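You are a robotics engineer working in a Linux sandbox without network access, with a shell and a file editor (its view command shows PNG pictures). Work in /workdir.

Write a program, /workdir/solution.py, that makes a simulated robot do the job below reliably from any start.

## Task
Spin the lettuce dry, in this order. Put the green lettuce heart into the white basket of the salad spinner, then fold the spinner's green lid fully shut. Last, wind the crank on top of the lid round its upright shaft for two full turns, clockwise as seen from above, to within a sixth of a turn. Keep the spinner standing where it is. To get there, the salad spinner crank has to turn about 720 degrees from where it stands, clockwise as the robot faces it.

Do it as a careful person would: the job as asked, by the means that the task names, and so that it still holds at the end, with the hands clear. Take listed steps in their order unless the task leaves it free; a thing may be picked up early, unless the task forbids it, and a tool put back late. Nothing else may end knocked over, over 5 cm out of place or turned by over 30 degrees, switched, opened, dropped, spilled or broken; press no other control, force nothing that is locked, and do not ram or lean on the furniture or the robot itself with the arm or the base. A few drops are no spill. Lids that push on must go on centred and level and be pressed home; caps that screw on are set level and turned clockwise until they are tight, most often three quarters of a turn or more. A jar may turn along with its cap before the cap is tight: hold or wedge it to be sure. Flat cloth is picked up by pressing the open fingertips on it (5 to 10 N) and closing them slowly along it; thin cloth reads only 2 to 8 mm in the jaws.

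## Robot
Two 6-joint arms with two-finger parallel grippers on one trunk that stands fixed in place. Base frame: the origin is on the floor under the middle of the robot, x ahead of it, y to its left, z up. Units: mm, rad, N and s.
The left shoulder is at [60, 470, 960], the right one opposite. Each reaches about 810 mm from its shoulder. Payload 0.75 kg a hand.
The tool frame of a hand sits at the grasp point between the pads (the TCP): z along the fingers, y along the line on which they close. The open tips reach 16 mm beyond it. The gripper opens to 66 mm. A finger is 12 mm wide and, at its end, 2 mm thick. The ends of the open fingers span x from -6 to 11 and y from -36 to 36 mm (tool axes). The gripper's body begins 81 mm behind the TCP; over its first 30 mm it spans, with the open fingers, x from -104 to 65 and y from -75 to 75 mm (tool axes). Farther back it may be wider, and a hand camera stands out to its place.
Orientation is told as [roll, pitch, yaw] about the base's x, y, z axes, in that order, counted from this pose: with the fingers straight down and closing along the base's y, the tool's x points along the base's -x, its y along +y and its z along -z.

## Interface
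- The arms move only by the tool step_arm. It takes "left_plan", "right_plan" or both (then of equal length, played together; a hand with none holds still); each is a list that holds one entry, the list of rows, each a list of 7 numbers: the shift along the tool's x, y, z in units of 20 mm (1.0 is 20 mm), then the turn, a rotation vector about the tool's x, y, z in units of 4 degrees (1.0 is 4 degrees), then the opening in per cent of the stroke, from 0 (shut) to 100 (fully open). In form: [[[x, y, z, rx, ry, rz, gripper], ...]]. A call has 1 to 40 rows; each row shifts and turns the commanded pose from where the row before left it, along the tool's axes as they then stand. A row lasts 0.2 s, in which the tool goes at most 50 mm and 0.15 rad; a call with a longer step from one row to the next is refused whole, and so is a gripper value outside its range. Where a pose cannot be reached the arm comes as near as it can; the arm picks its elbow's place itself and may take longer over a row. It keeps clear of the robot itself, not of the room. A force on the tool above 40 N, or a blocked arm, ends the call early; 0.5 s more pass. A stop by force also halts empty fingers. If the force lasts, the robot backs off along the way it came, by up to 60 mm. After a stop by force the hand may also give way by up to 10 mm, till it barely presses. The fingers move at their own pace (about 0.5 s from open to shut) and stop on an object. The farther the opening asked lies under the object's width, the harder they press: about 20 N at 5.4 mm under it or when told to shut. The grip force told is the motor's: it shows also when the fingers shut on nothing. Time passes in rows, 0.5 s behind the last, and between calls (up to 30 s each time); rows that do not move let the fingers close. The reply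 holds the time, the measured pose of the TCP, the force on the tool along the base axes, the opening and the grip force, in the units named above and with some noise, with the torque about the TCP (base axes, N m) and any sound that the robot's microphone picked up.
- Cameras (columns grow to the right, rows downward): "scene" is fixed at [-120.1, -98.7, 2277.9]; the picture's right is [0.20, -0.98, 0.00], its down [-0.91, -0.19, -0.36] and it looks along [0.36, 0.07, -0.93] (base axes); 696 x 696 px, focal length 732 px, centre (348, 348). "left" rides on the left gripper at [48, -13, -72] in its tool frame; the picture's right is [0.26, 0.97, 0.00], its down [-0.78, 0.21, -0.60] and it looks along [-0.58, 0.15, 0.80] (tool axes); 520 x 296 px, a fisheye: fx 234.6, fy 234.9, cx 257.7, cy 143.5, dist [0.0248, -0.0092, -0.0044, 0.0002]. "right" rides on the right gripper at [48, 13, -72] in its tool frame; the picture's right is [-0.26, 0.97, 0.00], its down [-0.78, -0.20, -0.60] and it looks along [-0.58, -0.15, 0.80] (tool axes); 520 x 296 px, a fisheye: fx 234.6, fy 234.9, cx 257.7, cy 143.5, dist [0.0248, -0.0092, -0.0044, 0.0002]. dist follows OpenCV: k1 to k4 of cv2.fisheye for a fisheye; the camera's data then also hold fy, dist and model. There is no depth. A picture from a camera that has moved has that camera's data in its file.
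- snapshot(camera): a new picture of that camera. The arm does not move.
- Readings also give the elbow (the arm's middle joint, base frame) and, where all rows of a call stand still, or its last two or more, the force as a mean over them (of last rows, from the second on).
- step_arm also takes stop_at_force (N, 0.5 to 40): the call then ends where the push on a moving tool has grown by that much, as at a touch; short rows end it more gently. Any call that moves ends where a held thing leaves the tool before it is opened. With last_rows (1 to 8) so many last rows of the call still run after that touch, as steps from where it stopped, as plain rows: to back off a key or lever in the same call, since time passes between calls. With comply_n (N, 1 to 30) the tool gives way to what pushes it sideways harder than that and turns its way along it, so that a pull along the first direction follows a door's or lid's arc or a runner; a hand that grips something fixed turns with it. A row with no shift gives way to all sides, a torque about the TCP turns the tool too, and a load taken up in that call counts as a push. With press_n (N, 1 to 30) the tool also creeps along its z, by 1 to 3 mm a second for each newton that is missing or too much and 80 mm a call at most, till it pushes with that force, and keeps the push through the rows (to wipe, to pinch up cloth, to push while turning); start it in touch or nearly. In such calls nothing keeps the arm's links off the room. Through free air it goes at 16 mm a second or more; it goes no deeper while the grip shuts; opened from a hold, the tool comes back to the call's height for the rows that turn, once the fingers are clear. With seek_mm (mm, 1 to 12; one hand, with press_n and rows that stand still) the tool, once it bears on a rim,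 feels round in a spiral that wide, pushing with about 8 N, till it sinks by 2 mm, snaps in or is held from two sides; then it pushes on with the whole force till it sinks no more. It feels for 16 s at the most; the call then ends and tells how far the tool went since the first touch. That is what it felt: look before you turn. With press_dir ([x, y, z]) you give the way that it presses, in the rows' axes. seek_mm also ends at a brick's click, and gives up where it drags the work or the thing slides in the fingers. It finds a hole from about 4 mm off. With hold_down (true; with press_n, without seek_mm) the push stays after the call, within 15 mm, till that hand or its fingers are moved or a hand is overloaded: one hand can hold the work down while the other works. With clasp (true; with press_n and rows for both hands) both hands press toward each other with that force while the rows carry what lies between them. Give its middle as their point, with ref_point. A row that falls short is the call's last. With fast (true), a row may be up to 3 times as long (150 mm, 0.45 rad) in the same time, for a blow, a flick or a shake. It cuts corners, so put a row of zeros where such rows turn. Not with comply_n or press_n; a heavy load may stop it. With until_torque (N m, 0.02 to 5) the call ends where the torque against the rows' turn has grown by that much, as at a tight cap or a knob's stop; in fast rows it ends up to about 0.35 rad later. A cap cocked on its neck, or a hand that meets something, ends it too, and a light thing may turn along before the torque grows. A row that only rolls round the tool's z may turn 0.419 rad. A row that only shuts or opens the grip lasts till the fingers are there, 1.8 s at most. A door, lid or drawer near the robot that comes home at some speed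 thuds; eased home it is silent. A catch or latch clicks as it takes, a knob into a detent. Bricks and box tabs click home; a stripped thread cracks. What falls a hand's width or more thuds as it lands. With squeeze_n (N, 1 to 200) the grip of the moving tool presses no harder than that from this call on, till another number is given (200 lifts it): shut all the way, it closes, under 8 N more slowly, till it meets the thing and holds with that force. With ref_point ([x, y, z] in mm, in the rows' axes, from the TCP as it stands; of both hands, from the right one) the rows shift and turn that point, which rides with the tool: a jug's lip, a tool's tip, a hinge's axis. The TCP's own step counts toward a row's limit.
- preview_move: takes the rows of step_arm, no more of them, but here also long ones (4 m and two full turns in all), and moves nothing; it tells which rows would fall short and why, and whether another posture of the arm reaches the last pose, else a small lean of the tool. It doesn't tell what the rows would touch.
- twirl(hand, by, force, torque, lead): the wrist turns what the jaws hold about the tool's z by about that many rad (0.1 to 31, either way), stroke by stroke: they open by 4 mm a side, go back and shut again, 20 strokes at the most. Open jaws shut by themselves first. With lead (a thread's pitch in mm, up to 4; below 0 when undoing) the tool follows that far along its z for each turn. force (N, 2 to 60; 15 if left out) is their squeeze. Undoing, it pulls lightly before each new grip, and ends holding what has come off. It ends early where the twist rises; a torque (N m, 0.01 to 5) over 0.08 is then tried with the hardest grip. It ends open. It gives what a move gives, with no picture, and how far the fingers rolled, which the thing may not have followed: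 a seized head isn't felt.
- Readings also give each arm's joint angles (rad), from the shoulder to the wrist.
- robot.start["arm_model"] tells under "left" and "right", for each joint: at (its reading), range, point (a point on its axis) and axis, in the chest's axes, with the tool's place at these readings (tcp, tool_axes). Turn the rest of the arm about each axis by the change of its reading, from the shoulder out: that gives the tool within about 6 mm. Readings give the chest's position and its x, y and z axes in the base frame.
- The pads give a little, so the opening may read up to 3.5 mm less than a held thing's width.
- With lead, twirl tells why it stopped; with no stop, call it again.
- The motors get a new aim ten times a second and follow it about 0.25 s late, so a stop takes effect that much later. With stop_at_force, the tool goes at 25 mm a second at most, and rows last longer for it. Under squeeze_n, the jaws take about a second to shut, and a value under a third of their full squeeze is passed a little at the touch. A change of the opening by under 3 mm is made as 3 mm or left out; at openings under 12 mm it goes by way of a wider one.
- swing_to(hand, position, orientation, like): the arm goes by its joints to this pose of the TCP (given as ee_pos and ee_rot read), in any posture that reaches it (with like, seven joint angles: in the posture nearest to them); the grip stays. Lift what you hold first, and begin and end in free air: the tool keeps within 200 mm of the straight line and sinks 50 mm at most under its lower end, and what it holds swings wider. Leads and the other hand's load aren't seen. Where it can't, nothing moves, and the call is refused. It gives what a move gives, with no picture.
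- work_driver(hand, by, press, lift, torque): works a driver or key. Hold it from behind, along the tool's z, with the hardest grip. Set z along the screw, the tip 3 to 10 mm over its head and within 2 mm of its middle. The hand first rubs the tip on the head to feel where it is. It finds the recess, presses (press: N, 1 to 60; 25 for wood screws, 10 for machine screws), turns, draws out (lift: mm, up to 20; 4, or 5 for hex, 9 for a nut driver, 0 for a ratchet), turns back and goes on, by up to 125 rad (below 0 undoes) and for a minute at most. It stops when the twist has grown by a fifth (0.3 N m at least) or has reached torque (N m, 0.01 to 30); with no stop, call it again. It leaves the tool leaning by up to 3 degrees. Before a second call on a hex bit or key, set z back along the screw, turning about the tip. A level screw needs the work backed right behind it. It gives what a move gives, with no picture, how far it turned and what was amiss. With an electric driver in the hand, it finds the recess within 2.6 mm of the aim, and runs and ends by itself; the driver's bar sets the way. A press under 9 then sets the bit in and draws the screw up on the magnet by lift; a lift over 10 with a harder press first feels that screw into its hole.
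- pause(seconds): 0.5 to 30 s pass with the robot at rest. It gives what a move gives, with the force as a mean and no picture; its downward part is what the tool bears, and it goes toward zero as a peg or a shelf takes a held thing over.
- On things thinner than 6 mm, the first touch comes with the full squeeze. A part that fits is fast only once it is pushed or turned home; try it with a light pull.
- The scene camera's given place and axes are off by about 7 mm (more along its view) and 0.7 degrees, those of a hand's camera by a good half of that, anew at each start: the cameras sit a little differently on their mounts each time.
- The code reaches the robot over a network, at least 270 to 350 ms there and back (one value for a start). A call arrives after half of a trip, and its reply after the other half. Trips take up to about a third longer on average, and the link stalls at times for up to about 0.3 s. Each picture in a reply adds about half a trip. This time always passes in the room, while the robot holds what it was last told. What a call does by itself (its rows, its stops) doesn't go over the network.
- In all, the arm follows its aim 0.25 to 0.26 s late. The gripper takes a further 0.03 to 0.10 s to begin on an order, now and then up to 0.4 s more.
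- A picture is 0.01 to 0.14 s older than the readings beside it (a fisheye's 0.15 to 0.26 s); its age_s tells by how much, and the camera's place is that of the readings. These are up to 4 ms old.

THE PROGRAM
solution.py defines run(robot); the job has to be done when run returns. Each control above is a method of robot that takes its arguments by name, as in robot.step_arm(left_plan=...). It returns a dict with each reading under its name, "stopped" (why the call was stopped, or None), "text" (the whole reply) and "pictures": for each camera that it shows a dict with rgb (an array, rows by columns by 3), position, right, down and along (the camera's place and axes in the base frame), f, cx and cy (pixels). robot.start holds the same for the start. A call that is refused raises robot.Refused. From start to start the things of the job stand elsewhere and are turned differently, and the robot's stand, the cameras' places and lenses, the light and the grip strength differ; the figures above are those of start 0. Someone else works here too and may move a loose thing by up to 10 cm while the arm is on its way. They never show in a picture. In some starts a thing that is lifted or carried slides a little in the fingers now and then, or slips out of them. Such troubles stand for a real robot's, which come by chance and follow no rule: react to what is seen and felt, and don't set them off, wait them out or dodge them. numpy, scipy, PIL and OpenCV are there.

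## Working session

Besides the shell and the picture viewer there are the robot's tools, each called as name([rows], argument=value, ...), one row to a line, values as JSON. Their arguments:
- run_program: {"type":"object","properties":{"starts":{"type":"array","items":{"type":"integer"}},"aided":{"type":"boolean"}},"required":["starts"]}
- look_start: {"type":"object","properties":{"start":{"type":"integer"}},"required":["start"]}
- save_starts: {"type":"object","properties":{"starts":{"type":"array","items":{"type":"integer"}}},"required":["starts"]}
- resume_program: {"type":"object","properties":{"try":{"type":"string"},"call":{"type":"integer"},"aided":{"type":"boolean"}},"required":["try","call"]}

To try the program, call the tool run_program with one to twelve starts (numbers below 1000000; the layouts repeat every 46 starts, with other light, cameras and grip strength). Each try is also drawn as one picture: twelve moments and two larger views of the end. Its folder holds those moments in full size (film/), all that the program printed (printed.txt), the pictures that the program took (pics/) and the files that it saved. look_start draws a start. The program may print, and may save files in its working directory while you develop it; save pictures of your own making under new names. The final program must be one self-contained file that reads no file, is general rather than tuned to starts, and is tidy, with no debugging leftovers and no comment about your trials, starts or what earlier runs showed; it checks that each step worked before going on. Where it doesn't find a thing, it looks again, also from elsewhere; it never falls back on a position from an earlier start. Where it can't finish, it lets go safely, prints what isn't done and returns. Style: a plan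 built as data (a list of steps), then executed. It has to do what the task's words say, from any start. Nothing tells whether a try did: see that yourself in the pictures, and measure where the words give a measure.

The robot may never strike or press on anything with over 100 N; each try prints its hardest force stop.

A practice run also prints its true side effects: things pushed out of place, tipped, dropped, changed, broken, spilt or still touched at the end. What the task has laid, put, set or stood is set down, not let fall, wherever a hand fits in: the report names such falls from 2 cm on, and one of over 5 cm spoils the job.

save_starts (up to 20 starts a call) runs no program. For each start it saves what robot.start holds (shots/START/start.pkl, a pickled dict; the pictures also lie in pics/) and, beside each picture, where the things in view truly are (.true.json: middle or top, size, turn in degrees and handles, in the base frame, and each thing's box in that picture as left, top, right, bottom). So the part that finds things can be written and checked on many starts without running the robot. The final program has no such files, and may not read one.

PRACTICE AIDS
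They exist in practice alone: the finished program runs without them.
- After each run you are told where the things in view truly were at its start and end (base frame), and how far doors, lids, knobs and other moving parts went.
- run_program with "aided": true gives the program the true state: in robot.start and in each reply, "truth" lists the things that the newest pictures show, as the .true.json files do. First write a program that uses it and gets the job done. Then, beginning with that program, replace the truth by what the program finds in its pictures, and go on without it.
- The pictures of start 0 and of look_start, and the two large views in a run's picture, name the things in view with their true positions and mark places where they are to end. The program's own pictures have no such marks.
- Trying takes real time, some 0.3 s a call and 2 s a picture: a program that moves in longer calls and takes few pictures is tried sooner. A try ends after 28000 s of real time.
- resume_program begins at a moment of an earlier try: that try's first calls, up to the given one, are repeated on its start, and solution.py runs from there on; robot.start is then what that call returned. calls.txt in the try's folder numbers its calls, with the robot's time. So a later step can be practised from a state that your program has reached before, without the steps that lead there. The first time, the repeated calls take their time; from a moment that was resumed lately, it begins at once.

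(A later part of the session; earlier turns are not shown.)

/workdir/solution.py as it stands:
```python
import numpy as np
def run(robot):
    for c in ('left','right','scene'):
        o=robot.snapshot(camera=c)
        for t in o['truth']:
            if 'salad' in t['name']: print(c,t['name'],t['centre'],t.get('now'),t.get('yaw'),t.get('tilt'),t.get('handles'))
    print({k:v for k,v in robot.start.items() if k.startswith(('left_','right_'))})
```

```bash
cd /workdir && cat dev/build.py && cat dev/hook.py && cat dev/brief.sh && python3 dev/build.py dev && python3 -c "import solution" && wc -l solution.py
```

```text
import sys,glob
dev=len(sys.argv)>1
out=''
for f in sorted(glob.glob('/workdir/src/?_*.py')):
    for l in open(f):
        if 'BUILD-DROP' in l or (not dev and l.rstrip().endswith('# DEV')): continue
        out+=l
if dev: out+=open('/workdir/dev/hook.py').read()
open('/workdir/solution.py','w').write(out); compile(out,'s','exec')


import pickle as _pickle
class _Spy:
    def __init__(s,r): s.r=r; s.start=r.start; s.Refused=r.Refused; s.log=[]; s.last=r.start; s.n=0; s.moves=[]
    def __getattr__(s,name):
        def call(**kw):
            o=getattr(s.r,name)(**kw); s.n+=1
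            if name=='snapshot':
                d={k:v for k,v in s.last.items() if k not in('arm_model','text')}; d['pictures']=o['pictures']; d['truth']=o.get('truth'); d['n']=s.n
                if _job and hasattr(_job[0],'spinner'):
                    d['spinner']=_job[0].spinner and dict(_job[0].spinner.__dict__); d['doubt']=_job[0].doubt.copy()
                    d['error']={a.side:a.error for a in _job[0].arms}; d['load']={a.side:a.load for a in _job[0].arms}
                s.log.append(d)
                T={t['name']:t for t in (d['truth'] or [])}
                cam=list(o['pictures'])[0]
                if cam!='scene' and 'salad spinner crank' in T and 'salad spinner' in T and T['salad spinner lid']['now']<5:
                    a=[a for a in _job[0].arms if a.side==cam][0]; k=T['salad spinner crank']; ang=np.radians(T['salad spinner']['yaw']+k['now'])
                    print('      lag',np.degrees(wrapped(2*(ang-np.arctan2(a.pose.axes[1,0],a.pose.axes[0,0])))/2).round(),'crank',k['now'],'h',(a.pose.tcp[2]-874-_job[0].spinner.at[2]).round(),T['salad spinner']['centre'],T['salad spinner']['yaw'],'est',np.degrees(wrapped(_job[0].spinner.yaw)).round())
                elif cam!='scene' and 'salad spinner lid' in T and 'salad spinner' in T and T['salad spinner lid']['now']<94.5:
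                    print('      lid',T['salad spinner lid']['now'],T.get('salad spinner crank',{}).get('now'),T['salad spinner']['centre'],T['salad spinner']['yaw'],T['salad spinner']['tilt'])
                if T: _calls.write(f"{s.n} truth "+' | '.join(f"{k[-7:]} {t.get('now',t['centre'])} {t.get('yaw','')} {t.get('tilt','')} {t.get('handles','')}" for k,t in T.items() if 'salad' in k or 'lettuce' in k)+'\n')
            elif 'time_s' in o:
                s.last=o
                for side in('left','right'):
                    if side+'_plan' in kw or kw.get('hand')==side:
                        a=[a for a in _job[0].arms if a.side==side][0]; h=a.heard; a.note(o); a.heard=h
                        odd=[l for l in o['text'].split('\n') if not l.startswith(('stops so far','left_','right_','chest','time','left joints','right joints'))]
                        _calls.write(f"{s.n} t{o['time_s']} {side} {name} n{len(kw.get(side+'_plan',[[]])[0])} {a.pose.tcp.round(1)} miss {(a.pose.tcp-a.target.tcp).round(1)} F{o[side+'_ft_force']} gap {o[side+'_finger_gap']} {odd}\n"); _calls.flush()
                        if name=='step_arm':
                            p=a.aim; qs=[a.joints(p)]
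                            for r in kw[side+'_plan'][0][::-1]:
                                ax=p.axes@from_rotvec(-np.radians(4)*np.array(r[3:6])); p=Pose(p.tcp-20*ax@np.array(r[:3]),ax); qs.append(a.joints(p))
                            s.moves.append(dict(n=s.n,side=side,cmd=np.array(qs[::-1]),read=a.joints(a.read),gap=a.gap,load=len(a.load),odd=odd,force=o[side+'_ft_force'],grip=o[side+'_finger_force']))
                        if odd: print('  !',s.n,odd)
            return o
        return call
_job=[]; _init=Job.__init__
def _i(s,r): _job.append(s); _init(s,r)
Job.__init__=_i; _run=run; _calls=open('moves.txt','w')
def run(robot):
    np.set_printoptions(legacy='1.25',suppress=True,linewidth=200)
    spy=_Spy(robot)
    try: _run(spy)
    finally: _pickle.dump(spy.log,open('log.pkl','wb')); _pickle.dump(spy.moves,open('moves.pkl','wb'))
_print=print; _dev=open('dev.txt','w')
def print(*a):
    _print(*a,file=_dev,flush=True)
    if not str(a[0]).startswith((' ','STEP')): _print(*a)
#!/bin/bash
for r in "$@"; do echo "== $r"; grep -v "^STEP" $r/dev.txt | awk '/^  seen/{ gsub(/[\[\]]/," "); if($9<30||$10>12) print "  seen",$2,$3,$4,$5,"yaw",$6,"sh",$7,$8,"n",$9,"surp",$10; next} {print}' | cut -c1-150; done
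1636 solution.py
```

run_program(starts=[209,217,218,201,199,189,211,206,195,196,210,186], aided=true)

```text
start 209: the program ran to its end; ended at 274 s after 128 calls; force stops 0; side effects: none; picture: runs/026_start209/film.png
truly, at the start (base frame, mm): lettuce heart middle [304.0, -215.0, 766.0]; salad spinner middle [351.0, 86.0, 806.0], turned -92.0 degrees; salad spinner lid middle [474.0, 82.0, 1001.0], turned to 95.0 degrees (shut 0.0, open 95.0); salad spinner crank middle [515.0, 43.0, 996.0], turned to 0.0 degrees (shut 0.0, open 360.0); lemon middle [471.0, -307.0, 779.0]
truly, at the end (base frame, mm): lettuce heart middle [368.0, 101.0, 774.0]; salad spinner middle [351.0, 86.0, 806.0], turned -92.0 degrees; salad spinner lid middle [341.0, 86.0, 870.0], turned to -0.0 degrees (shut 0.0, open 95.0); salad spinner crank middle [337.0, 48.0, 912.0], turned to -726.9 degrees (shut 0.0, open 360.0)
truly, parts that move: salad spinner lid turns from 0 (shut) to 95 (open) degrees: 95 at the start, -0 to 95 on the way, -0 at the end; salad spinner crank turns from 0 (shut) to 360 (open) degrees: 0 at the start, -726.9 to 0.2 on the way, -726.9 at the end; salad spinner basket turns from 0 (shut) to 360 (open) degrees: 0.1 at the start, -2180.6 to 0.6 on the way, -2180.6 at the end
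Done: the lettuce is in the basket, the lid is shut and the crank has made two turns.

start 217: the program ran to its end; ended at 267 s after 124 calls; force stops 0; side effects: none; picture: runs/026_start217/film.png
truly, at the start (base frame, mm): lettuce heart middle [454.0, -215.0, 766.0]; salad spinner middle [413.0, 35.0, 806.0], turned -91.0 degrees; salad spinner lid middle [536.0, 32.0, 1001.0], turned to 95.0 degrees (shut 0.0, open 95.0); salad spinner crank middle [578.0, -6.0, 996.0], turned to 0.0 degrees (shut 0.0, open 360.0)
truly, at the end (base frame, mm): salad spinner middle [413.0, 35.0, 806.0], turned -91.0 degrees; salad spinner lid middle [403.0, 35.0, 870.0], turned to -0.0 degrees (shut 0.0, open 95.0); salad spinner crank middle [400.0, -3.0, 912.0], turned to -726.8 degrees (shut 0.0, open 360.0)
truly, parts that move: salad spinner lid turns from 0 (shut) to 95 (open) degrees: 95 at the start, -0 to 95 on the way, -0 at the end; salad spinner crank turns from 0 (shut) to 360 (open) degrees: 0 at the start, -726.8 to 0.2 on the way, -726.8 at the end; salad spinner basket turns from 0 (shut) to 360 (open) degrees: 0.1 at the start, -2180.3 to 0.5 on the way, -2180.3 at the end
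Done: the lettuce is in the basket, the lid is shut and the crank has made two turns.

start 218: the program ran to its end; ended at 326 s after 142 calls; force stops 0; side effects: none; picture: runs/026_start218/film.png
truly, at the start (base frame, mm): lettuce heart middle [354.0, -265.0, 766.0]; salad spinner middle [391.0, 19.0, 806.0], turned -69.0 degrees; salad spinner lid middle [507.0, 63.0, 1001.0], turned to 95.0 degrees (shut 0.0, open 95.0); salad spinner crank middle [560.0, 43.0, 996.0], turned to 0.0 degrees (shut 0.0, open 360.0)
truly, at the end (base frame, mm): salad spinner middle [391.0, 18.0, 806.0], turned -69.0 degrees; salad spinner lid middle [382.0, 15.0, 870.0], turned to -0.0 degrees (shut 0.0, open 95.0); salad spinner crank middle [396.0, -21.0, 912.0], turned to -721.7 degrees (shut 0.0, open 360.0)
truly, parts that move: salad spinner lid turns from 0 (shut) to 95 (open) degrees: 95 at the start, -0 to 95 on the way, -0 at the end; salad spinner crank turns from 0 (shut) to 360 (open) degrees: 0 at the start, -721.7 to 0.2 on the way, -721.7 at the end; salad spinner basket turns from 0 (shut) to 360 (open) degrees: 0.1 at the start, -2165.2 to 0.5 on the way, -2165.2 at the end
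Done: the lettuce is in the basket, the lid is shut and the crank has made two turns.

start 201: the program ran to its end; ended at 336 s after 148 calls; force stops 0; side effects: none; picture: runs/026_start201/film.png
truly, at the start (base frame, mm): lettuce heart middle [454.0, -215.0, 766.0]; salad spinner middle [471.0, 112.0, 806.0], turned -43.0 degrees; salad spinner lid middle [556.0, 202.0, 1001.0], turned to 95.0 degrees (shut 0.0, open 95.0); salad spinner crank middle [613.0, 206.0, 996.0], turned to 0.0 degrees (shut 0.0, open 360.0)
truly, at the end (base frame, mm): lettuce heart middle [491.0, 105.0, 777.0]; salad spinner middle [471.0, 112.0, 806.0], turned -44.0 degrees; salad spinner lid middle [465.0, 104.0, 870.0], turned to -0.0 degrees (shut 0.0, open 95.0); salad spinner crank middle [498.0, 86.0, 912.0], turned to -708.4 degrees (shut 0.0, open 360.0)
truly, parts that move: salad spinner lid turns from 0 (shut) to 95 (open) degrees: 95 at the start, -0 to 95 on the way, -0 at the end; salad spinner crank turns from 0 (shut) to 360 (open) degrees: 0 at the start, -708.4 to 0.2 on the way, -708.4 at the end; salad spinner basket turns from 0 (shut) to 360 (open) degrees: 0.1 at the start, -2125.1 to 0.5 on the way, -2125.1 at the end
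Done: the lettuce is in the basket, the lid is shut and the crank has made two turns.

start 199: the program ran to its end; ended at 268 s after 128 calls; force stops 0; side effects: none; picture: runs/026_start199/film.png
truly, at the start (base frame, mm): lettuce heart middle [404.0, -315.0, 766.0]; salad spinner middle [441.0, -82.0, 806.0], turned -3.0 degrees; salad spinner lid middle [449.0, 41.0, 1001.0], turned to 95.0 degrees (shut 0.0, open 95.0); salad spinner crank middle [490.0, 81.0, 996.0], turned to 0.0 degrees (shut 0.0, open 360.0)
truly, at the end (base frame, mm): salad spinner middle [442.0, -82.0, 806.0], turned -4.0 degrees; salad spinner lid middle [441.0, -92.0, 870.0], turned to -0.0 degrees (shut 0.0, open 95.0); salad spinner crank middle [478.0, -99.0, 912.0], turned to -729.9 degrees (shut 0.0, open 360.0)
truly, parts that move: salad spinner lid turns from 0 (shut) to 95 (open) degrees: 95 at the start, -0 to 95 on the way, -0 at the end; salad spinner crank turns from 0 (shut) to 360 (open) degrees: 0 at the start, -729.9 to 0.2 on the way, -729.9 at the end; salad spinner basket turns from 0 (shut) to 360 (open) degrees: 0.1 at the start, -2189.7 to 0.6 on the way, -2189.7 at the end
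Done: the lettuce is in the basket, the lid is shut and the crank has made two turns.

start 189: the program ran to its end; ended at 263 s after 131 calls; force stops 0; side effects: none; picture: runs/026_start189/film.png
truly, at the start (base frame, mm): lettuce heart middle [354.0, -365.0, 766.0]; salad spinner middle [446.0, -67.0, 806.0], turned 11.0 degrees; salad spinner lid middle [423.0, 54.0, 1001.0], turned to 95.0 degrees (shut 0.0, open 95.0); salad spinner crank middle [453.0, 103.0, 996.0], turned to 0.0 degrees (shut 0.0, open 360.0); lemon middle [521.0, -457.0, 779.0]
truly, at the end (base frame, mm): salad spinner middle [447.0, -67.0, 806.0], turned 10.0 degrees; salad spinner lid middle [449.0, -77.0, 870.0], turned to -0.0 degrees (shut 0.0, open 95.0); salad spinner crank middle [486.0, -72.0, 912.0], turned to -725.4 degrees (shut 0.0, open 360.0); lemon middle [521.0, -457.0, 779.0]
truly, parts that move: salad spinner lid turns from 0 (shut) to 95 (open) degrees: 95 at the start, -0 to 95 on the way, -0 at the end; salad spinner crank turns from 0 (shut) to 360 (open) degrees: 0 at the start, -725.4 to 0.3 on the way, -725.4 at the end; salad spinner basket turns from 0 (shut) to 360 (open) degrees: 0.1 at the start, -2176.2 to 0.9 on the way, -2176.2 at the end
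Done: the lettuce is in the basket, the lid is shut and the crank has made two turns.

start 211: the program ran to its end; ended at 811 s after 283 calls; force stops 0; side effects: none; picture: runs/026_start211/film.png
truly, at the start (base frame, mm): lettuce heart middle [404.0, -315.0, 766.0]; salad spinner middle [373.0, -69.0, 806.0], turned -97.0 degrees; salad spinner lid middle [495.0, -85.0, 1001.0], turned to 95.0 degrees (shut 0.0, open 95.0); salad spinner crank middle [532.0, -128.0, 996.0], turned to 0.0 degrees (shut 0.0, open 360.0)
truly, at the end (base frame, mm): lettuce heart middle [360.0, -67.0, 774.0]; salad spinner middle [373.0, -69.0, 806.0], turned -97.0 degrees; salad spinner lid middle [460.0, -80.0, 998.0], turned to 78.6 degrees (shut 0.0, open 95.0); salad spinner crank middle [498.0, -123.0, 998.0], turned to 9.7 degrees (shut 0.0, open 360.0)
truly, parts that move: salad spinner lid turns from 0 (shut) to 95 (open) degrees: 95 at the start, 78.6 to 95 on the way, 78.6 at the end; salad spinner crank turns from 0 (shut) to 360 (open) degrees: 0 at the start, 0 to 9.7 on the way, 9.7 at the end; salad spinner basket turns from 0 (shut) to 360 (open) degrees: 0.1 at the start, 0.1 to 29.2 on the way, 29.2 at the end
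fold the lid shut: the fingers missed the crank
find the spinner: no spinner in sight
find the spinner: no spinner in sight
find the spinner: no spinner in sight
find the spinner: no spinner in sight
find the spinner: no spinner in sight
fold the lid shut: the fingers missed the handle
fold the lid shut: the fingers missed the handle
fold the lid shut: the fingers missed the handle
find the spinner: no spinner in sight
Not done: find the spinner; find the lettuce; share out the work between the hands; pick up the lettuce; pass the lettuce to the hand that fits into the basket; set the lettuce down in the basket; fold the lid shut; wind the crank two turns clockwise; take the hands clear

start 206: the program ran to its end; ended at 372 s after 156 calls; force stops 0; side effects: none; picture: runs/026_start206/film.png
truly, at the start (base frame, mm): lettuce heart middle [354.0, -265.0, 766.0]; salad spinner middle [358.0, 44.0, 806.0], turned -78.0 degrees; salad spinner lid middle [479.0, 68.0, 1001.0], turned to 95.0 degrees (shut 0.0, open 95.0); salad spinner crank middle [528.0, 40.0, 996.0], turned to 0.0 degrees (shut 0.0, open 360.0)
truly, at the end (base frame, mm): lettuce heart middle [375.0, 34.0, 774.0]; salad spinner middle [357.0, 43.0, 806.0], turned -79.0 degrees; salad spinner lid middle [347.0, 41.0, 870.0], turned to -0.0 degrees (shut 0.0, open 95.0); salad spinner crank middle [349.0, 4.0, 912.0], turned to -731.9 degrees (shut 0.0, open 360.0)
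truly, parts that move: salad spinner lid turns from 0 (shut) to 95 (open) degrees: 95 at the start, -0 to 95 on the way, -0 at the end; salad spinner crank turns from 0 (shut) to 360 (open) degrees: 0 at the start, -731.9 to 7.1 on the way, -731.9 at the end; salad spinner basket turns from 0 (shut) to 360 (open) degrees: 0.1 at the start, -2195.7 to 21.4 on the way, -2195.7 at the end
fold the lid shut: the crank's knob is not in sight
fold the lid shut: the crank's knob is not in sight
fold the lid shut: the crank's knob is not in sight
fold the lid shut: the crank's knob is not in sight
Done: the lettuce is in the basket, the lid is shut and the crank has made two turns.

start 195: the program ran to its end; ended at 338 s after 135 calls; force stops 0; side effects: none; picture: runs/026_start195/film.png
truly, at the start (base frame, mm): lettuce heart middle [354.0, -265.0, 766.0]; salad spinner middle [369.0, 16.0, 806.0], turned -70.0 degrees; salad spinner lid middle [486.0, 57.0, 1001.0], turned to 95.0 degrees (shut 0.0, open 95.0); salad spinner crank middle [538.0, 36.0, 996.0], turned to 0.0 degrees (shut 0.0, open 360.0)
truly, at the end (base frame, mm): lettuce heart middle [334.0, 5.0, 774.0]; salad spinner middle [369.0, 15.0, 806.0], turned -71.0 degrees; salad spinner lid middle [360.0, 12.0, 870.0], turned to -0.0 degrees (shut 0.0, open 95.0); salad spinner crank middle [399.0, 5.0, 912.0], turned to -660.6 degrees (shut 0.0, open 360.0)
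truly, parts that move: salad spinner lid turns from 0 (shut) to 95 (open) degrees: 95 at the start, -0 to 95 on the way, -0 at the end; salad spinner crank turns from 0 (shut) to 360 (open) degrees: 0 at the start, -660.6 to 0.2 on the way, -660.6 at the end; salad spinner basket turns from 0 (shut) to 360 (open) degrees: 0.1 at the start, -1981.7 to 0.5 on the way, -1981.7 at the end
fold the lid shut: the fingers missed the crank
fold the lid shut: left arm: out of reach
Done: the lettuce is in the basket, the lid is shut and the crank has made two turns.

start 196: the program ran to its end; ended at 267 s after 108 calls; force stops 0; side effects: none; picture: runs/026_start196/film.png
truly, at the start (base frame, mm): lettuce heart middle [404.0, -215.0, 766.0]; salad spinner middle [455.0, 134.0, 806.0], turned -127.0 degrees; salad spinner lid middle [554.0, 60.0, 1001.0], turned to 95.0 degrees (shut 0.0, open 95.0); salad spinner crank middle [565.0, 5.0, 996.0], turned to 0.0 degrees (shut 0.0, open 360.0)
truly, at the end (base frame, mm): lettuce heart middle [421.0, 186.0, 774.0]; salad spinner middle [455.0, 134.0, 806.0], turned -127.0 degrees; salad spinner lid middle [554.0, 60.0, 1001.0], turned to 95.0 degrees (shut 0.0, open 95.0); salad spinner crank middle [565.0, 5.0, 996.0], turned to 0.1 degrees (shut 0.0, open 360.0)
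truly, parts that move: salad spinner lid turns from 0 (shut) to 95 (open) degrees: 95 at the start, 95 to 95 on the way, 95 at the end; salad spinner crank turns from 0 (shut) to 360 (open) degrees: 0 at the start, 0 to 0.1 on the way, 0.1 at the end; salad spinner basket turns from 0 (shut) to 360 (open) degrees: 0.1 at the start, 0.1 to 0.2 on the way, 0.2 at the end
fold the lid shut: right arm: out of reach
fold the lid shut: right arm: out of reach
fold the lid shut: right arm: out of reach
fold the lid shut: right arm: out of reach
fold the lid shut: right arm: out of reach
fold the lid shut: right arm: out of reach
Not done: fold the lid shut; wind the crank two turns clockwise; take the hands clear

start 210: the program ran to its end; ended at 288 s after 130 calls; force stops 0; side effects: none; picture: runs/026_start210/film.png
truly, at the start (base frame, mm): lettuce heart middle [354.0, -365.0, 766.0]; salad spinner middle [399.0, -19.0, 806.0], turned -52.0 degrees; salad spinner lid middle [496.0, 57.0, 1001.0], turned to 95.0 degrees (shut 0.0, open 95.0); salad spinner crank middle [553.0, 54.0, 996.0], turned to 0.0 degrees (shut 0.0, open 360.0); lemon middle [521.0, -457.0, 779.0]
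truly, at the end (base frame, mm): lettuce heart middle [389.0, -19.0, 774.0]; salad spinner middle [400.0, -20.0, 806.0], turned -52.0 degrees; salad spinner lid middle [393.0, -26.0, 870.0], turned to -0.0 degrees (shut 0.0, open 95.0); salad spinner crank middle [410.0, -59.0, 912.0], turned to -732.3 degrees (shut 0.0, open 360.0); lemon middle [521.0, -457.0, 779.0]
truly, parts that move: salad spinner lid turns from 0 (shut) to 95 (open) degrees: 95 at the start, -0 to 95 on the way, -0 at the end; salad spinner crank turns from 0 (shut) to 360 (open) degrees: 0 at the start, -732.3 to 6.8 on the way, -732.3 at the end; salad spinner basket turns from 0 (shut) to 360 (open) degrees: 0.1 at the start, -2197 to 20.4 on the way, -2197 at the end
Done: the lettuce is in the basket, the lid is shut and the crank has made two turns.

start 186: the program ran to its end; ended at 280 s after 131 calls; force stops 0; side effects: none; picture: runs/026_start186/film.png
truly, at the start (base frame, mm): lettuce heart middle [404.0, -415.0, 766.0]; salad spinner middle [402.0, -94.0, 806.0], turned -26.0 degrees; salad spinner lid middle [456.0, 17.0, 1001.0], turned to 95.0 degrees (shut 0.0, open 95.0); salad spinner crank middle [509.0, 38.0, 996.0], turned to 0.0 degrees (shut 0.0, open 360.0)
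truly, at the end (base frame, mm): lettuce heart middle [398.0, -91.0, 774.0]; salad spinner middle [403.0, -91.0, 806.0], turned -25.0 degrees; salad spinner lid middle [399.0, -100.0, 870.0], turned to -0.0 degrees (shut 0.0, open 95.0); salad spinner crank middle [431.0, -120.0, 912.0], turned to -730.5 degrees (shut 0.0, open 360.0)
truly, parts that move: salad spinner lid turns from 0 (shut) to 95 (open) degrees: 95 at the start, -0 to 95 on the way, -0 at the end; salad spinner crank turns from 0 (shut) to 360 (open) degrees: 0 at the start, -730.5 to 3.7 on the way, -730.5 at the end; salad spinner basket turns from 0 (shut) to 360 (open) degrees: 0.1 at the start, -2191.6 to 11 on the way, -2191.6 at the end
Done: the lettuce is in the basket, the lid is shut and the crank has made two turns.
```

```bash
cd /workdir && for s in 211 206 195 196; do echo "== $s"; sed -n '/STEP fold/,$p' runs/026_start$s/dev.txt | cut -c1-170 | head -70; done
```

```text
== 211
STEP fold the lid shut
  lid right crank 23
  seen right [ 0.2 -0.9  0.3] 0.0 [  0.81   0.99 204.  ] 2 dq [ 0.6 -0.1  0.1 -2.9  2.9 -3.9] [1.7 1.4 4.1]
  seen right [ 0.6 -0.2  0.4] 0.0 [ 0.87  1.   70.  ] 2 dq [ 0.5  0.2 -0.1 -3.   3.  -4. ] [2.1 1.3 3.3]
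  crank -60.0 1.06
  wound 0.0 1.06
  pinch 0.0 [-68.7 -18.9  -7.3]
fold the lid shut: the fingers missed the crank
STEP find the spinner
      lid 78.6 9.7 [373.0, -69.0, 806.0] -97.0 0
      lid 78.6 9.7 [373.0, -69.0, 806.0] -97.0 0
      lid 78.6 9.7 [373.0, -69.0, 806.0] -97.0 0
      lid 78.6 9.7 [373.0, -69.0, 806.0] -97.0 0
      lid 78.6 9.7 [373.0, -69.0, 806.0] -97.0 0
      lid 78.6 9.7 [373.0, -69.0, 806.0] -97.0 0
      lid 78.6 9.7 [373.0, -69.0, 806.0] -97.0 0
      lid 78.6 9.7 [373.0, -69.0, 806.0] -97.0 0
      lid 78.6 9.7 [373.0, -69.0, 806.0] -97.0 0
      lid 78.6 9.7 [373.0, -69.0, 806.0] -97.0 0
find the spinner: no spinner in sight
STEP find the spinner
      lid 78.6 9.7 [373.0, -69.0, 806.0] -97.0 0
      lid 78.6 9.7 [373.0, -69.0, 806.0] -97.0 0
      lid 78.6 9.7 [373.0, -69.0, 806.0] -97.0 0
      lid 78.6 9.7 [373.0, -69.0, 806.0] -97.0 0
      lid 78.6 9.7 [373.0, -69.0, 806.0] -97.0 0
      lid 78.6 9.7 [373.0, -69.0, 806.0] -97.0 0
      lid 78.6 9.7 [373.0, -69.0, 806.0] -97.0 0
      lid 78.6 9.7 [373.0, -69.0, 806.0] -97.0 0
      lid 78.6 9.7 [373.0, -69.0, 806.0] -97.0 0
      lid 78.6 9.7 [373.0, -69.0, 806.0] -97.0 0
find the spinner: no spinner in sight
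STEP find the spinner
      lid 78.6 9.7 [373.0, -69.0, 806.0] -97.0 0
      lid 78.6 9.7 [373.0, -69.0, 806.0] -97.0 0
      lid 78.6 9.7 [373.0, -69.0, 806.0] -97.0 0
      lid 78.6 9.7 [373.0, -69.0, 806.0] -97.0 0
      lid 78.6 9.7 [373.0, -69.0, 806.0] -97.0 0
      lid 78.6 9.7 [373.0, -69.0, 806.0] -97.0 0
      lid 78.6 9.7 [373.0, -69.0, 806.0] -97.0 0
      lid 78.6 9.7 [373.0, -69.0, 806.0] -97.0 0
      lid 78.6 9.7 [373.0, -69.0, 806.0] -97.0 0
      lid 78.6 9.7 [373.0, -69.0, 806.0] -97.0 0
find the spinner: no spinner in sight
STEP find the spinner
      lid 78.6 9.7 [373.0, -69.0, 806.0] -97.0 0
      lid 78.6 9.7 [373.0, -69.0, 806.0] -97.0 0
      lid 78.6 9.7 [373.0, -69.0, 806.0] -97.0 0
      lid 78.6 9.7 [373.0, -69.0, 806.0] -97.0 0
      lid 78.6 9.7 [373.0, -69.0, 806.0] -97.0 0
      lid 78.6 9.7 [373.0, -69.0, 806.0] -97.0 0
      lid 78.6 9.7 [373.0, -69.0, 806.0] -97.0 0
      lid 78.6 9.7 [373.0, -69.0, 806.0] -97.0 0
      lid 78.6 9.7 [373.0, -69.0, 806.0] -97.0 0
      lid 78.6 9.7 [373.0, -69.0, 806.0] -97.0 0
find the spinner: no spinner in sight
STEP find the spinner
      lid 78.6 9.7 [373.0, -69.0, 806.0] -97.0 0
      lid 78.6 9.7 [373.0, -69.0, 806.0] -97.0 0
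      lid 78.6 9.7 [373.0, -69.0, 806.0] -97.0 0
      lid 78.6 9.7 [373.0, -69.0, 806.0] -97.0 0
      lid 78.6 9.7 [373.0, -69.0, 806.0] -97.0 0
      lid 78.6 9.7 [373.0, -69.0, 806.0] -97.0 0
      lid 78.6 9.7 [373.0, -69.0, 806.0] -97.0 0
      lid 78.6 9.7 [373.0, -69.0, 806.0] -97.0 0
      lid 78.6 9.7 [373.0, -69.0, 806.0] -97.0 0
      lid 78.6 9.7 [373.0, -69.0, 806.0] -97.0 0
find the spinner: no spinner in sight
STEP find the spinner
      lid 78.6 9.7 [373.0, -69.0, 806.0] -97.0 0
== 206
STEP fold the lid shut
  lid left crank 22
  seen left [ 0.8  0.7 -0.1] -0.2 [  0.93   0.98 202.  ] 4 dq [ 0.1  0.2  0.2 -2.9 -1.6 -3.6] [-0.5 -1.3  0.8]
  seen left [ 0.6  3.  -0.1] -0.4 [  0.89   0.98 212.  ] 4 dq [ 0.8  0.4 -0.1 -2.6 -0.4 -2.9] [-3.3 -2.   2.5]
  seen left [-0.   0.8 -0.2] -0.1 [  0.61   0.8  127.  ] 3 dq [ 1.  -0.1 -0.1 -2.3  0.1 -2.9] [-5.4 -0.9  4.2]
  seen left [ 0.1  0.1 -0. ] -0.0 [ 0.92  0.1  24.  ] 0 dq [ 1.  -0.  -0.1 -2.3  0.1 -2.8] [-5.2 -0.8  4. ]
  crank -4.0 0.43
fold the lid shut: the crank's knob is not in sight
STEP find the spinner
STEP find the lettuce
STEP share out the work between the hands
STEP pick up the lettuce
STEP pass the lettuce to the hand that fits into the basket
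STEP set the lettuce down in the basket
STEP fold the lid shut
  lid left crank 21
  seen left [ 2.  14.8 -0.7] -0.7 [  0.91   0.98 212.  ] 2 dq [ 1.  -0.1 -0.2 -2.4  0.1 -2.9] [-5.4 -0.8  3.9]
  seen left [ 1.5 -0.7  0.1] 0.1 [ 0.88  0.1  23.  ] 1 dq [ 0.9  0.2 -0.4 -2.4  0.2 -3. ] [-5.5 -0.8  3.8]
  crank -7.0 0.46
fold the lid shut: the crank's knob is not in sight
STEP find the spinner
STEP find the lettuce
STEP share out the work between the hands
STEP pick up the lettuce
STEP pass the lettuce to the hand that fits into the basket
STEP set the lettuce down in the basket
STEP fold the lid shut
  lid left crank 21
  seen left [ 3.3 13.7 -0.4] -0.6 [  0.92   0.98 213.  ] 1 dq [ 0.9  0.2 -0.5 -2.5  0.2 -3. ] [-5.7 -0.9  3.9]
  seen left [ 1.1 -0.4  0. ] 0.1 [ 0.91  0.15 24.  ] 0 dq [ 0.8  0.3 -0.6 -2.5  0.2 -3.1] [-5.6 -1.   3.7]
  crank -4.0 0.45
fold the lid shut: the crank's knob is not in sight
STEP find the spinner
STEP find the lettuce
STEP share out the work between the hands
STEP pick up the lettuce
STEP pass the lettuce to the hand that fits into the basket
STEP set the lettuce down in the basket
STEP fold the lid shut
  lid left crank 21
  seen left [ 4.4 12.7 -0.3] -0.6 [  0.92   0.99 214.  ] 1 dq [ 0.8  0.3 -0.7 -2.5  0.1 -3.1] [-5.8 -1.1  3.8]
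  seen left [ 0.5 -0.2  0. ] 0.0 [ 0.88  0.2  25.  ] 0 dq [ 0.8  0.4 -0.8 -2.5  0.1 -3.1] [-5.7 -1.2  3.6]
  crank -4.0 0.48
fold the lid shut: the crank's knob is not in sight
STEP find the spinner
STEP find the lettuce
STEP share out the work between the hands
STEP pick up the lettuce
STEP pass the lettuce to the hand that fits into the basket
STEP set the lettuce down in the basket
STEP fold the lid shut
  lid left crank 21
  seen left [ 4.8 12.3 -0.3] -0.5 [  0.92   0.97 212.  ] 1 dq [ 0.8  0.4 -0.8 -2.5  0.1 -3.1] [-5.8 -1.3  3.6]
  seen left [ 0.3 -0.2 -0. ] 0.0 [ 0.87  0.2  24.  ] 0 dq [ 0.8  0.5 -0.8 -2.5  0.1 -3.1] [-5.7 -1.4  3.4]
  crank -4.0 0.51
  wound 0.0 0.51
  pinch 20.8 [-0.1 -1.  -4.5]
  fold 80.0 [-0.6 -0.7 -4.9] 20.5
  fold 62.0 [-1.5 -1.3 -3.6] 20.5
  fold 47.0 [-1.1 -1.  -3.8] 20.5
  fold 32.0 [-0.7 -1.2 -4.2] 20.8
  fold 17.0 [-0.3 -0.7 -3.7] 20.8
  ! 79 ['heard: click']
  fold 4.0 [ 0.3 -0.3 -2.1] 20.8
  let go 0
STEP wind the crank two turns clockwise
      lag -59.0 crank 5.2 h 251.0 [357.0, 44.0, 806.0] -79.0 est -78.0
  seen left [-9.  -1.3  0.4] -0.4 [ 0.8  0.  75. ] 3 dq [ 0.8  0.9 -0.7 -2.7  0.1 -3.1] [-6.2 -1.9  4.3]
  crank 7.0 1.47
  wound 11.0 1.47
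== 195
STEP fold the lid shut
  lid left crank 23
  seen left [3.3 0.3 0.2] -0.5 [  0.79   0.85 184.  ] 4 dq [-1.1 -0.   0.1  1.3 -2.9  0.2] [ 0.1 -0.9  4.2]
  seen left [ 2.1  1.8 -0.2] -0.5 [  0.84   0.92 198.  ] 3 dq [-1.   0.2 -0.   1.6 -2.4  0.8] [-3.3  0.9  2.3]
  seen left [ 0.3  0.1 -0.3] -0.0 [  0.65   0.81 132.  ] 1 dq [-0.8  0.1 -0.   1.4 -2.3  0.9] [-3.4  1.5  2.9]
  seen left [ 0.3 -0.1 -0. ] -0.0 [ 0.78  0.2  25.  ] 0 dq [-0.9  0.3 -0.1  1.4 -2.3  0.9] [-3.1  1.5  2.8]
  crank 67.0 0.72
  wound 0.0 0.72
  pinch 0.2 [-63.7  26.  -12.9]
fold the lid shut: the fingers missed the crank
STEP find the spinner
      lid 74.8 0.2 [369.0, 16.0, 806.0] -70.0 0
STEP find the lettuce
STEP share out the work between the hands
STEP pick up the lettuce
STEP pass the lettuce to the hand that fits into the basket
STEP set the lettuce down in the basket
STEP fold the lid shut
  lid left crank 21
      lid 74.8 0.2 [369.0, 16.0, 806.0] -70.0 0
  seen left [-1.3 -0.3 -0.2] 0.2 [ 0.01  0.78 91.  ] 0 dq [-0.9  0.2 -0.1  1.4 -2.3  0.9] [-3.   1.4  2.6]
      lid 74.8 0.2 [369.0, 16.0, 806.0] -70.0 0
  seen left [-0.9  0.1  0. ] -0.1 [0.17 0.   4.  ] 0 dq [-0.8  0.3  0.   1.3 -2.3  1. ] [-3.   1.4  2.5]
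      lid 74.8 0.2 [369.0, 16.0, 806.0] -70.0 0
  crank 103.0 0.78
  wound 36.0 0.78
  ! 62 ['left hand out of reach, approached as far as the arm can: row 22 (row 22: joint 5 at its end (1 is at the shoulder); short by 3.0 mm and 0.035 rad)', 'heard: cli
fold the lid shut: left arm: out of reach
STEP find the spinner
STEP find the lettuce
STEP share out the work between the hands
STEP pick up the lettuce
STEP pass the lettuce to the hand that fits into the basket
STEP set the lettuce down in the basket
STEP fold the lid shut
STEP wind the crank two turns clockwise
      lag 49.0 crank 0.1 h 195.0 [369.0, 16.0, 806.0] -70.0 est -71.0
  seen left [9.9 8.9 0. ] -0.7 [ 0.85  0.   80.  ] 3 dq [-0.9  0.6  0.1  1.2 -2.2  1. ] [-3.4  1.6  3.7]
  crank 3.0 1.34
  wound -64.0 1.34
      lag -0.0 crank 0.1 h 116.0 [369.0, 16.0, 806.0] -70.0 est -71.0
  seen left [-0.4  0.3 -0. ] -0.0 [ 1.  0. 37.] 0 dq [-0.9  0.5  0.2  1.2 -2.2  1.1] [-3.3  1.8  3.7]
  crank 0.0 1.12
  wound -67.0 1.12
  stroke -148.0 -1 41
      lag -9.0 crank -58.7 h 43.0 [369.0, 15.0, 806.0] -71.0 est -71.0
  seen left [-0.4  0.3 -0. ] -0.0 [ 0.81  0.   25.  ] 1 dq [-0.9  0.3  0.1  1.3 -2.2  1. ] [-3.   1.6  3.2]
      lag -11.0 crank -109.5 h 45.0 [369.0, 15.0, 806.0] -71.0 est -71.0
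  seen left [-0.4 -1.3  0. ] 2.1 [ 0.84  0.   41.  ] 1 dq [-0.9  0.3  0.1  1.3 -2.2  1.1] [-3.   1.5  3.2]
      lag -6.0 crank -152.6 h 46.0 [369.0, 15.0, 806.0] -71.0 est -69.0
  seen left [0.1 0.8 0. ] -0.2 [ 0.67  0.   28.  ] 0 dq [-0.9  0.3  0.1  1.3 -2.2  1.1] [-2.9  1.5  3.1]
      lag -6.0 crank -152.7 h 116.0 [369.0, 15.0, 806.0] -71.0 est -70.0
  seen left [-0.4  0.3 -0. ] 0.1 [ 0.77  0.   49.  ] 0 dq [-0.9  0.4  0.2  1.3 -2.3  1.1] [-2.9  1.5  3. ]
  crank -160.0 1.37
  wound -227.0 1.37
      lag 6.0 crank -152.7 h 121.0 [369.0, 15.0, 806.0] -71.0 est -69.0
  seen left [ 0.1 -0.   0. ] -0.1 [ 0.81  0.   59.  ] 0 dq [-1.   0.4  0.2  1.2 -2.3  1. ] [-2.8  1.3  2.6]
  crank -156.0 1.12
  wound -222.0 1.12
  stroke -173.0 1 40
      lag -7.0 crank -204.5 h 44.0 [369.0, 15.0, 806.0] -71.0 est -70.0
  seen left [ 0.5 -0.1  0. ] -0.0 [ 1.  0. 36.] 0 dq [-1.   0.4  0.2  1.2 -2.3  1. ] [-2.8  1.3  2.7]
      lag -6.0 crank -247.0 h 44.0 [369.0, 15.0, 806.0] -71.0 est -70.0
  seen left [ 1.2 -0.8  0. ] -0.0 [ 0.94  0.   32.  ] 0 dq [-1.   0.4  0.2  1.2 -2.4  1. ] [-2.8  1.2  2.7]
      lag -7.0 crank -291.4 h 42.0 [369.0, 15.0, 806.0] -71.0 est -70.0
  seen left [ 0.4 -0.7 -0. ] -0.4 [ 0.92  0.   49.  ] 0 dq [-1.   0.4  0.2  1.2 -2.3  1. ] [-2.8  1.3  2.7]
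      lag -2.0 crank -329.8 h 40.0 [369.0, 15.0, 806.0] -71.0 est -70.0
  seen left [-0.3 -0.4  0. ] 0.7 [ 0.68  0.   25.  ] 0 dq [-1.   0.4  0.1  1.2 -2.4  1.1] [-2.8  1.2  2.7]
      lag -2.0 crank -330.1 h 121.0 [369.0, 15.0, 806.0] -71.0 est -69.0
  seen left [-0.3  0.1 -0. ] 0.1 [ 0.83  0.   55.  ] 1 dq [-0.9  0.6  0.2  1.2 -2.5  1.1] [-2.9  1.2  2.7]
== 196
STEP fold the lid shut
  lid right crank 25
  seen right [-0.2 -0.4  0. ] 0.0 [  0.75   0.74 143.  ] 1 dq [ 0.4  0.2 -0.7  1.1 -1.1 -3.5] [-2.2  3.   1.9]
  seen right [ 0.1  0.  -0.1] 0.0 [ 0.9   0.72 78.  ] 0 dq [ 0.6  0.3 -0.8  1.  -1.1 -3.5] [-2.   2.6  1.3]
  crank -120.0 0.86
  wound 0.0 0.86
  ! 61 ['right hand out of reach, approached as far as the arm can: row 24 (row 24: joint 5 at its end (1 is at the shoulder); short by 7.0 mm and 0.07 rad)']
fold the lid shut: right arm: out of reach
STEP find the spinner
STEP find the lettuce
STEP share out the work between the hands
STEP pick up the lettuce
STEP pass the lettuce to the hand that fits into the basket
STEP set the lettuce down in the basket
STEP fold the lid shut
  lid right crank 24
  seen right [-5.   3.9 -0. ] -0.2 [  0.8    0.77 150.  ] 0 dq [ 0.5  0.3 -0.9  1.1 -1.1 -3.5] [-2.   2.5  1.2]
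  seen right [ 0.4 -0.  -0. ] -0.0 [ 0.89  0.79 76.  ] 0 dq [ 0.6  0.3 -0.9  1.1 -1.1 -3.5] [-1.9  2.3  1. ]
  crank -124.0 0.8
  wound -4.0 0.8
  ! 70 ['right hand out of reach, approached as far as the arm can: row 25 (row 25: joint 5 at its end (1 is at the shoulder); short by 3.0 mm and 0.035 rad)']
fold the lid shut: right arm: out of reach
STEP find the spinner
STEP find the lettuce
STEP share out the work between the hands
STEP pick up the lettuce
STEP pass the lettuce to the hand that fits into the basket
STEP set the lettuce down in the basket
STEP fold the lid shut
  lid right crank 24
  seen right [-5.4  2.9  0.1] 0.0 [  0.93   0.62 135.  ] 0 dq [ 0.6  0.3 -0.9  1.1 -1.2 -3.5] [-1.9  2.2  1. ]
  seen right [ 0.5  0.3 -0. ] -0.1 [ 0.9   0.73 79.  ] 0 dq [ 0.6  0.4 -0.9  1.1 -1.1 -3.5] [-1.8  2.1  0.7]
  crank -143.0 0.84
  wound -23.0 0.84
  ! 79 ['right hand out of reach, approached as far as the arm can: row 25 (row 25: joint 5 at its end (1 is at the shoulder); short by 3.0 mm and 0.035 rad)']
fold the lid shut: right arm: out of reach
STEP find the spinner
STEP find the lettuce
STEP share out the work between the hands
STEP pick up the lettuce
STEP pass the lettuce to the hand that fits into the basket
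STEP set the lettuce down in the basket
STEP fold the lid shut
  lid right crank 25
  seen right [-4.3  3.  -0.1] -0.3 [  0.76   0.77 137.  ] 0 dq [ 0.6  0.4 -0.9  1.1 -1.1 -3.5] [-1.8  2.1  0.7]
  seen right [ 0.1  0.5 -0.1] 0.0 [ 0.89  0.78 77.  ] 0 dq [ 0.6  0.4 -0.9  1.1 -1.1 -3.5] [-1.8  2.2  0.6]
  crank -137.0 0.8
  wound -17.0 0.8
  ! 88 ['right hand out of reach, approached as far as the arm can: row 24 (row 24: joint 5 at its end (1 is at the shoulder); short by 7.0 mm and 0.087 rad)']
fold the lid shut: right arm: out of reach
STEP find the spinner
STEP find the lettuce
STEP share out the work between the hands
STEP pick up the lettuce
STEP pass the lettuce to the hand that fits into the basket
STEP set the lettuce down in the basket
STEP fold the lid shut
  lid right crank 25
  seen right [-4.   3.   0.2] -0.4 [  0.77   0.79 140.  ] 0 dq [ 0.6  0.4 -0.9  1.2 -1.1 -3.6] [-1.8  2.1  0.6]
  seen right [ 0.   0.4 -0.1] 0.0 [ 0.89  0.78 76.  ] 0 dq [ 0.6  0.4 -0.9  1.1 -1.1 -3.6] [-1.8  2.2  0.6]
  crank -123.0 0.84
  wound -3.0 0.84
  ! 97 ['right hand out of reach, approached as far as the arm can: row 24 (row 24: joint 5 at its end (1 is at the shoulder); short by 3.0 mm and 0.035 rad)']
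fold the lid shut: right arm: out of reach
STEP find the spinner
STEP find the lettuce
STEP share out the work between the hands
STEP pick up the lettuce
STEP pass the lettuce to the hand that fits into the basket
STEP set the lettuce down in the basket
```

```bash
cd /workdir && for s in 209 217 218 201 199 189 210 186; do echo "== $s"; sed -n '/STEP fold/,/STEP wind/p' runs/026_start$s/dev.txt | cut -c1-170 | head -40; done
```

```text
== 209
STEP fold the lid shut
  lid left handle 22
  seen left [ 0.6  0.7 -0.2] -0.0 [  0.79   0.95 189.  ] 1 dq [-1.  -0.2  0.   1.3  0.3 -0. ] [-0.7 -0.9  1.4]
  seen left [-1.   2.5 -0.7] 0.0 [  0.98   0.9  205.  ] 4 dq [-0.3  0.2  0.2  1.8  0.4  1.1] [-3.7 -5.   2. ]
  seen left [-0.7  1.6 -0.6] 0.1 [  0.94   0.85 163.  ] 1 dq [-0.3 -0.1  0.4  1.8  0.3  1.1] [-3.2 -4.1  2. ]
  seen left [ 0.4  1.  -0.4] -0.1 [ 0.79  1.   75.  ] 1 dq [-0.  -0.1  0.5  1.9  0.5  1.3] [-3.1 -3.4  1.8]
  pinch 7.2 [ 2.2  1.9 -2.7]
  fold 80.0 [-0.4 -0.3 -2.2] 15.0
  fold 62.0 [-0.1  0.4 -0.8] 15.3
  fold 47.0 [-0.2  0.2 -2. ] 15.3
  fold 32.0 [-0.9  0.5  0.5] 15.3
  fold 17.0 [ 0.9  1.7 -0.2] 15.3
  fold 4.0 [0.8 1.  0.3] 15.3
  ! 51 ['heard: click']
  shut click 0 [0.9 1.1 0.5] 15.0
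  let go 0
STEP wind the crank two turns clockwise
== 217
STEP fold the lid shut
  lid left handle 16
  seen left [ 3.6 -2.6 -0. ] -0.4 [  0.88   0.92 183.  ] 1 dq [ 0.5 -0.2  0.  -0.2  0.2 -0.3] [ 0.5 -0.5 -0.6]
  seen left [-0.8  0.6  0.3] 0.0 [  0.98   0.91 208.  ] 1 dq [ 0.9 -0.2 -0.2 -0.2  0.5 -0.3] [-0.1 -1.3  2.1]
  seen left [ 1.1 -2.   0.4] -0.0 [  0.85   0.97 211.  ] 1 dq [ 0.8  0.  -0.1 -0.3  0.3 -0.2] [-2.  -1.5  1.4]
  seen left [-0.1  0.1  0.1] -0.0 [ 0.81  0.35 51.  ] 0 dq [ 0.8  0.1 -0.1 -0.3  0.4 -0.2] [-1.7 -1.4  1.3]
  pinch 9.9 [ 0.7 -1.9 -0.6]
  fold 80.0 [-0.8  0.4  0.3] 14.7
  fold 62.0 [-1.  -0.8 -1. ] 14.7
  fold 47.0 [-0.2 -0.2 -2.4] 15.0
  fold 32.0 [-0.9 -0.1  1.4] 15.0
  fold 17.0 [-0.1  0.2 -0.2] 15.0
  fold 4.0 [-0.3  0.5 -1.6] 15.0
  ! 48 ['heard: click']
  shut click 0 [0.6 0.8 1.1] 14.7
  let go 0
STEP wind the crank two turns clockwise
== 218
STEP fold the lid shut
  lid left handle 21
  seen left [-7.8  4.4 -0.2] 0.9 [  0.66   0.99 165.  ] 2 dq [ 0.1  0.4 -0.2 -0.6  0.8  0.5] [-0.9  1.4 -1.6]
  seen left [0.2 0.1 0.3] -0.1 [  0.91   0.96 202.  ] 3 dq [ 0.4  0.1 -0.2 -1.   1.6  0.5] [-2.2  4.   0.8]
  seen left [-0.8  0.9 -0.2] 0.1 [  0.81   0.98 205.  ] 1 dq [ 0.2  0.1 -0.4 -1.   1.8  0.1] [-1.6  4.1  1. ]
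  seen left [-0.1  0.6 -0.2] -0.0 [ 0.79  0.95 64.  ] 2 dq [ 0.3  0.2 -0.2 -0.9  1.9  0.3] [-0.8  4.6  0.9]
  pinch 9.4 [ 0.8 -1.4 -1.3]
  fold 80.0 [-1.2 -1.7 -4.1] 14.4
  fold 62.0 [-0.8 -1.6 -3.3] 14.8
  fold 47.0 [-2.6 -3.1  2. ] 14.4
  fold 32.0 [-0.1 -0.1 -2.3] 14.8
  fold 17.0 [ 0.4  0.9 -1.4] 14.8
  fold 4.0 [-0.3  1.1 -4.3] 14.8
  ! 54 ['heard: click']
  shut click 0 [-0.4  0.3  0.4] 14.4
  let go 0
STEP wind the crank two turns clockwise
== 201
STEP fold the lid shut
  lid left handle 28
  seen left [-0.1  0.2 -0.1] 0.0 [  0.88   0.87 197.  ] 0 dq [ 0.6 -0.3  0.  -2.4  1.3 -1.2] [-1.5  1.5 -2.8]
  seen left [0.1 0.2 0.3] -0.1 [ 0.73  0.   36.  ] 1 dq [ 0.6 -0.1  0.  -2.4  1.3 -1.1] [-1.   1.4 -3.3]
  pinch 7.5 [-0.2 -0.9 -1.9]
  fold 80.0 [-2.  -4.1  2. ] 15.5
  fold 62.0 [-3.  -1.9  0.2] 15.5
  fold 47.0 [-1.7 -1.6 -3.5] 15.5
  fold 32.0 [-3.   1.6  1.2] 15.5
  fold 17.0 [ 0.3  0.7 -2.6] 15.5
  fold 4.0 [-1.1  0.3 -3.1] 15.6
  ! 68 ['heard: click']
  shut click 0 [-0.2  1.4 -0.7] 15.5
  let go 0
STEP wind the crank two turns clockwise
== 199
STEP fold the lid shut
  lid right handle 19
  seen right [0.  0.  0.1] 0.0 [  0.53   0.56 119.  ] 1 dq [-0.3  0.  -0.2 -1.1  1.9 -0.5] [ 0.8 -0.8 -2.8]
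  seen right [-0.3 -0.7 -0. ] -0.0 [  0.71   0.85 139.  ] 1 dq [-0.2  0.   0.  -1.1  1.9 -0.4] [ 1.4 -0.7 -2.5]
  pinch 6.5 [ 2.6  1.3 -5.5]
  fold 80.0 [ 1.1  0.7 -0.1] 15.6
  fold 62.0 [ 0.8 -0.1 -2.6] 15.6
  fold 47.0 [ 0.3 -0.4 -2.3] 15.6
  fold 32.0 [ 1.2 -1.4  1.5] 15.6
  fold 17.0 [ 1.  -2.1  1.8] 15.6
  fold 4.0 [ 1.4 -0.9  0.5] 15.6
  ! 47 ['heard: click']
  shut click 0 [-0.4 -1.2 -0.5] 15.4
  let go 0
STEP wind the crank two turns clockwise
== 189
STEP fold the lid shut
  lid right handle 23
  seen right [-0.1 -0.6  0.3] 0.0 [  0.62   0.82 153.  ] 1 dq [-0.1 -0.5 -0.1  1.5 -0.3 -0.5] [ 0.6 -2.4 -0. ]
  seen right [-0.1 -0.7  0.2] 0.0 [ 0.61  0.82 94.  ] 1 dq [-0.2 -0.4  0.   1.5 -0.2 -0.3] [ 1.1 -2.6 -0.6]
  pinch 21.4 [ 1.8 -1.2 -3.8]
  pinch 9.7 [ 1.5 -2.   4.6]
  fold 80.0 [ 1.5 -2.2  5.2] 14.7
  fold 62.0 [ 1.4 -0.  -2.5] 14.7
  fold 47.0 [ 0.1 -1.4 -0.8] 14.7
  fold 32.0 [ 0.8 -1.3  2. ] 14.8
  fold 17.0 [ 2.6 -1.7  0.4] 14.8
  fold 4.0 [ 2.1 -2.5  1.2] 14.8
  ! 51 ['heard: click']
  shut click 0 [ 0.  -1.7 -0.7] 14.7
  let go 0
STEP wind the crank two turns clockwise
== 210
STEP fold the lid shut
  lid left crank 28
  seen left [ 2.9 -1.9  0. ] -0.4 [  0.8    0.93 169.  ] 3 dq [ 0.2  0.2  0.4 -3.7  0.2 -1.4] [ 0.5 -0.1  0.3]
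  seen left [-2.6  2.7  0.2] 0.1 [  0.82   0.92 155.  ] 2 dq [ 0.5 -0.2  0.1 -3.9  0.7 -1.9] [1.5 1.6 4.6]
  seen left [-0.1 -0.5  0.2] 0.0 [  0.65   1.   143.  ] 1 dq [ 0.7 -0.4  0.1 -3.8  0.8 -2.1] [0.7 1.4 5.7]
  seen left [ 0.3 -0.1  0.1] -0.1 [ 0.8  0.6 40. ] 1 dq [ 0.6 -0.1 -0.  -3.7  0.8 -2.1] [1.5 1.9 5.2]
  crank 0.0 0.7
  wound 0.0 0.7
  pinch 22.2 [ 1.4 -1.8 -2.6]
  fold 80.0 [ 0.1 -0.  -4.4] 21.6
  fold 62.0 [-0.5 -0.3 -3.6] 21.5
  fold 47.0 [-0.8 -0.5 -3.5] 21.4
  fold 32.0 [-0.1  0.5 -3.6] 21.4
  fold 17.0 [ 0.3  0.8 -4. ] 21.4
  fold 4.0 [ 1.8  2.  -2.1] 21.1
  ! 55 ['heard: click']
  shut click 0 [2.5 2.4 1.1] 21.0
  let go 0
STEP wind the crank two turns clockwise
== 186
STEP fold the lid shut
  lid left crank 27
  seen left [-1.6  1.4 -0. ] 0.3 [  0.92   0.8  158.  ] 1 dq [-0.2 -0.2 -0.3  1.1  1.4  1.7] [-0.3  0.1 -0.8]
  seen left [-1.6  1.4 -0.1] 0.2 [  0.89   0.97 204.  ] 2 dq [-0.1 -0.4  0.3  1.2  1.   2.1] [-0.1 -2.6 -1.8]
  seen left [ 0.1 -0.2 -0. ] 0.1 [  0.85   0.59 138.  ] 1 dq [-0.3 -0.3 -0.2  1.4  1.2  1.8] [ 0.7 -2.3 -1.4]
  seen left [ 0.5 -0.3 -0. ] -0.1 [ 0.63  0.65 35.  ] 1 dq [-0.4  0.1 -0.4  1.5  1.1  1.8] [ 0.6 -1.1 -2.3]
  crank -4.0 0.64
  wound 0.0 0.64
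  pinch 22.7 [ 0.5 -2.  -1.1]
  fold 80.0 [ 1.7  1.6 -3.7] 22.0
  fold 62.0 [ 1.2  1.5 -2.3] 21.6
  fold 47.0 [ 0.5  0.4 -2. ] 21.2
  fold 32.0 [ 1.7  2.5 -2.5] 21.2
  fold 17.0 [ 3.2  3.4 -2.7] 21.2
  ! 49 ['heard: click']
  fold 4.0 [ 3.4  2.9 -5.2] 21.2
  let go 0
STEP wind the crank two turns clockwise
```

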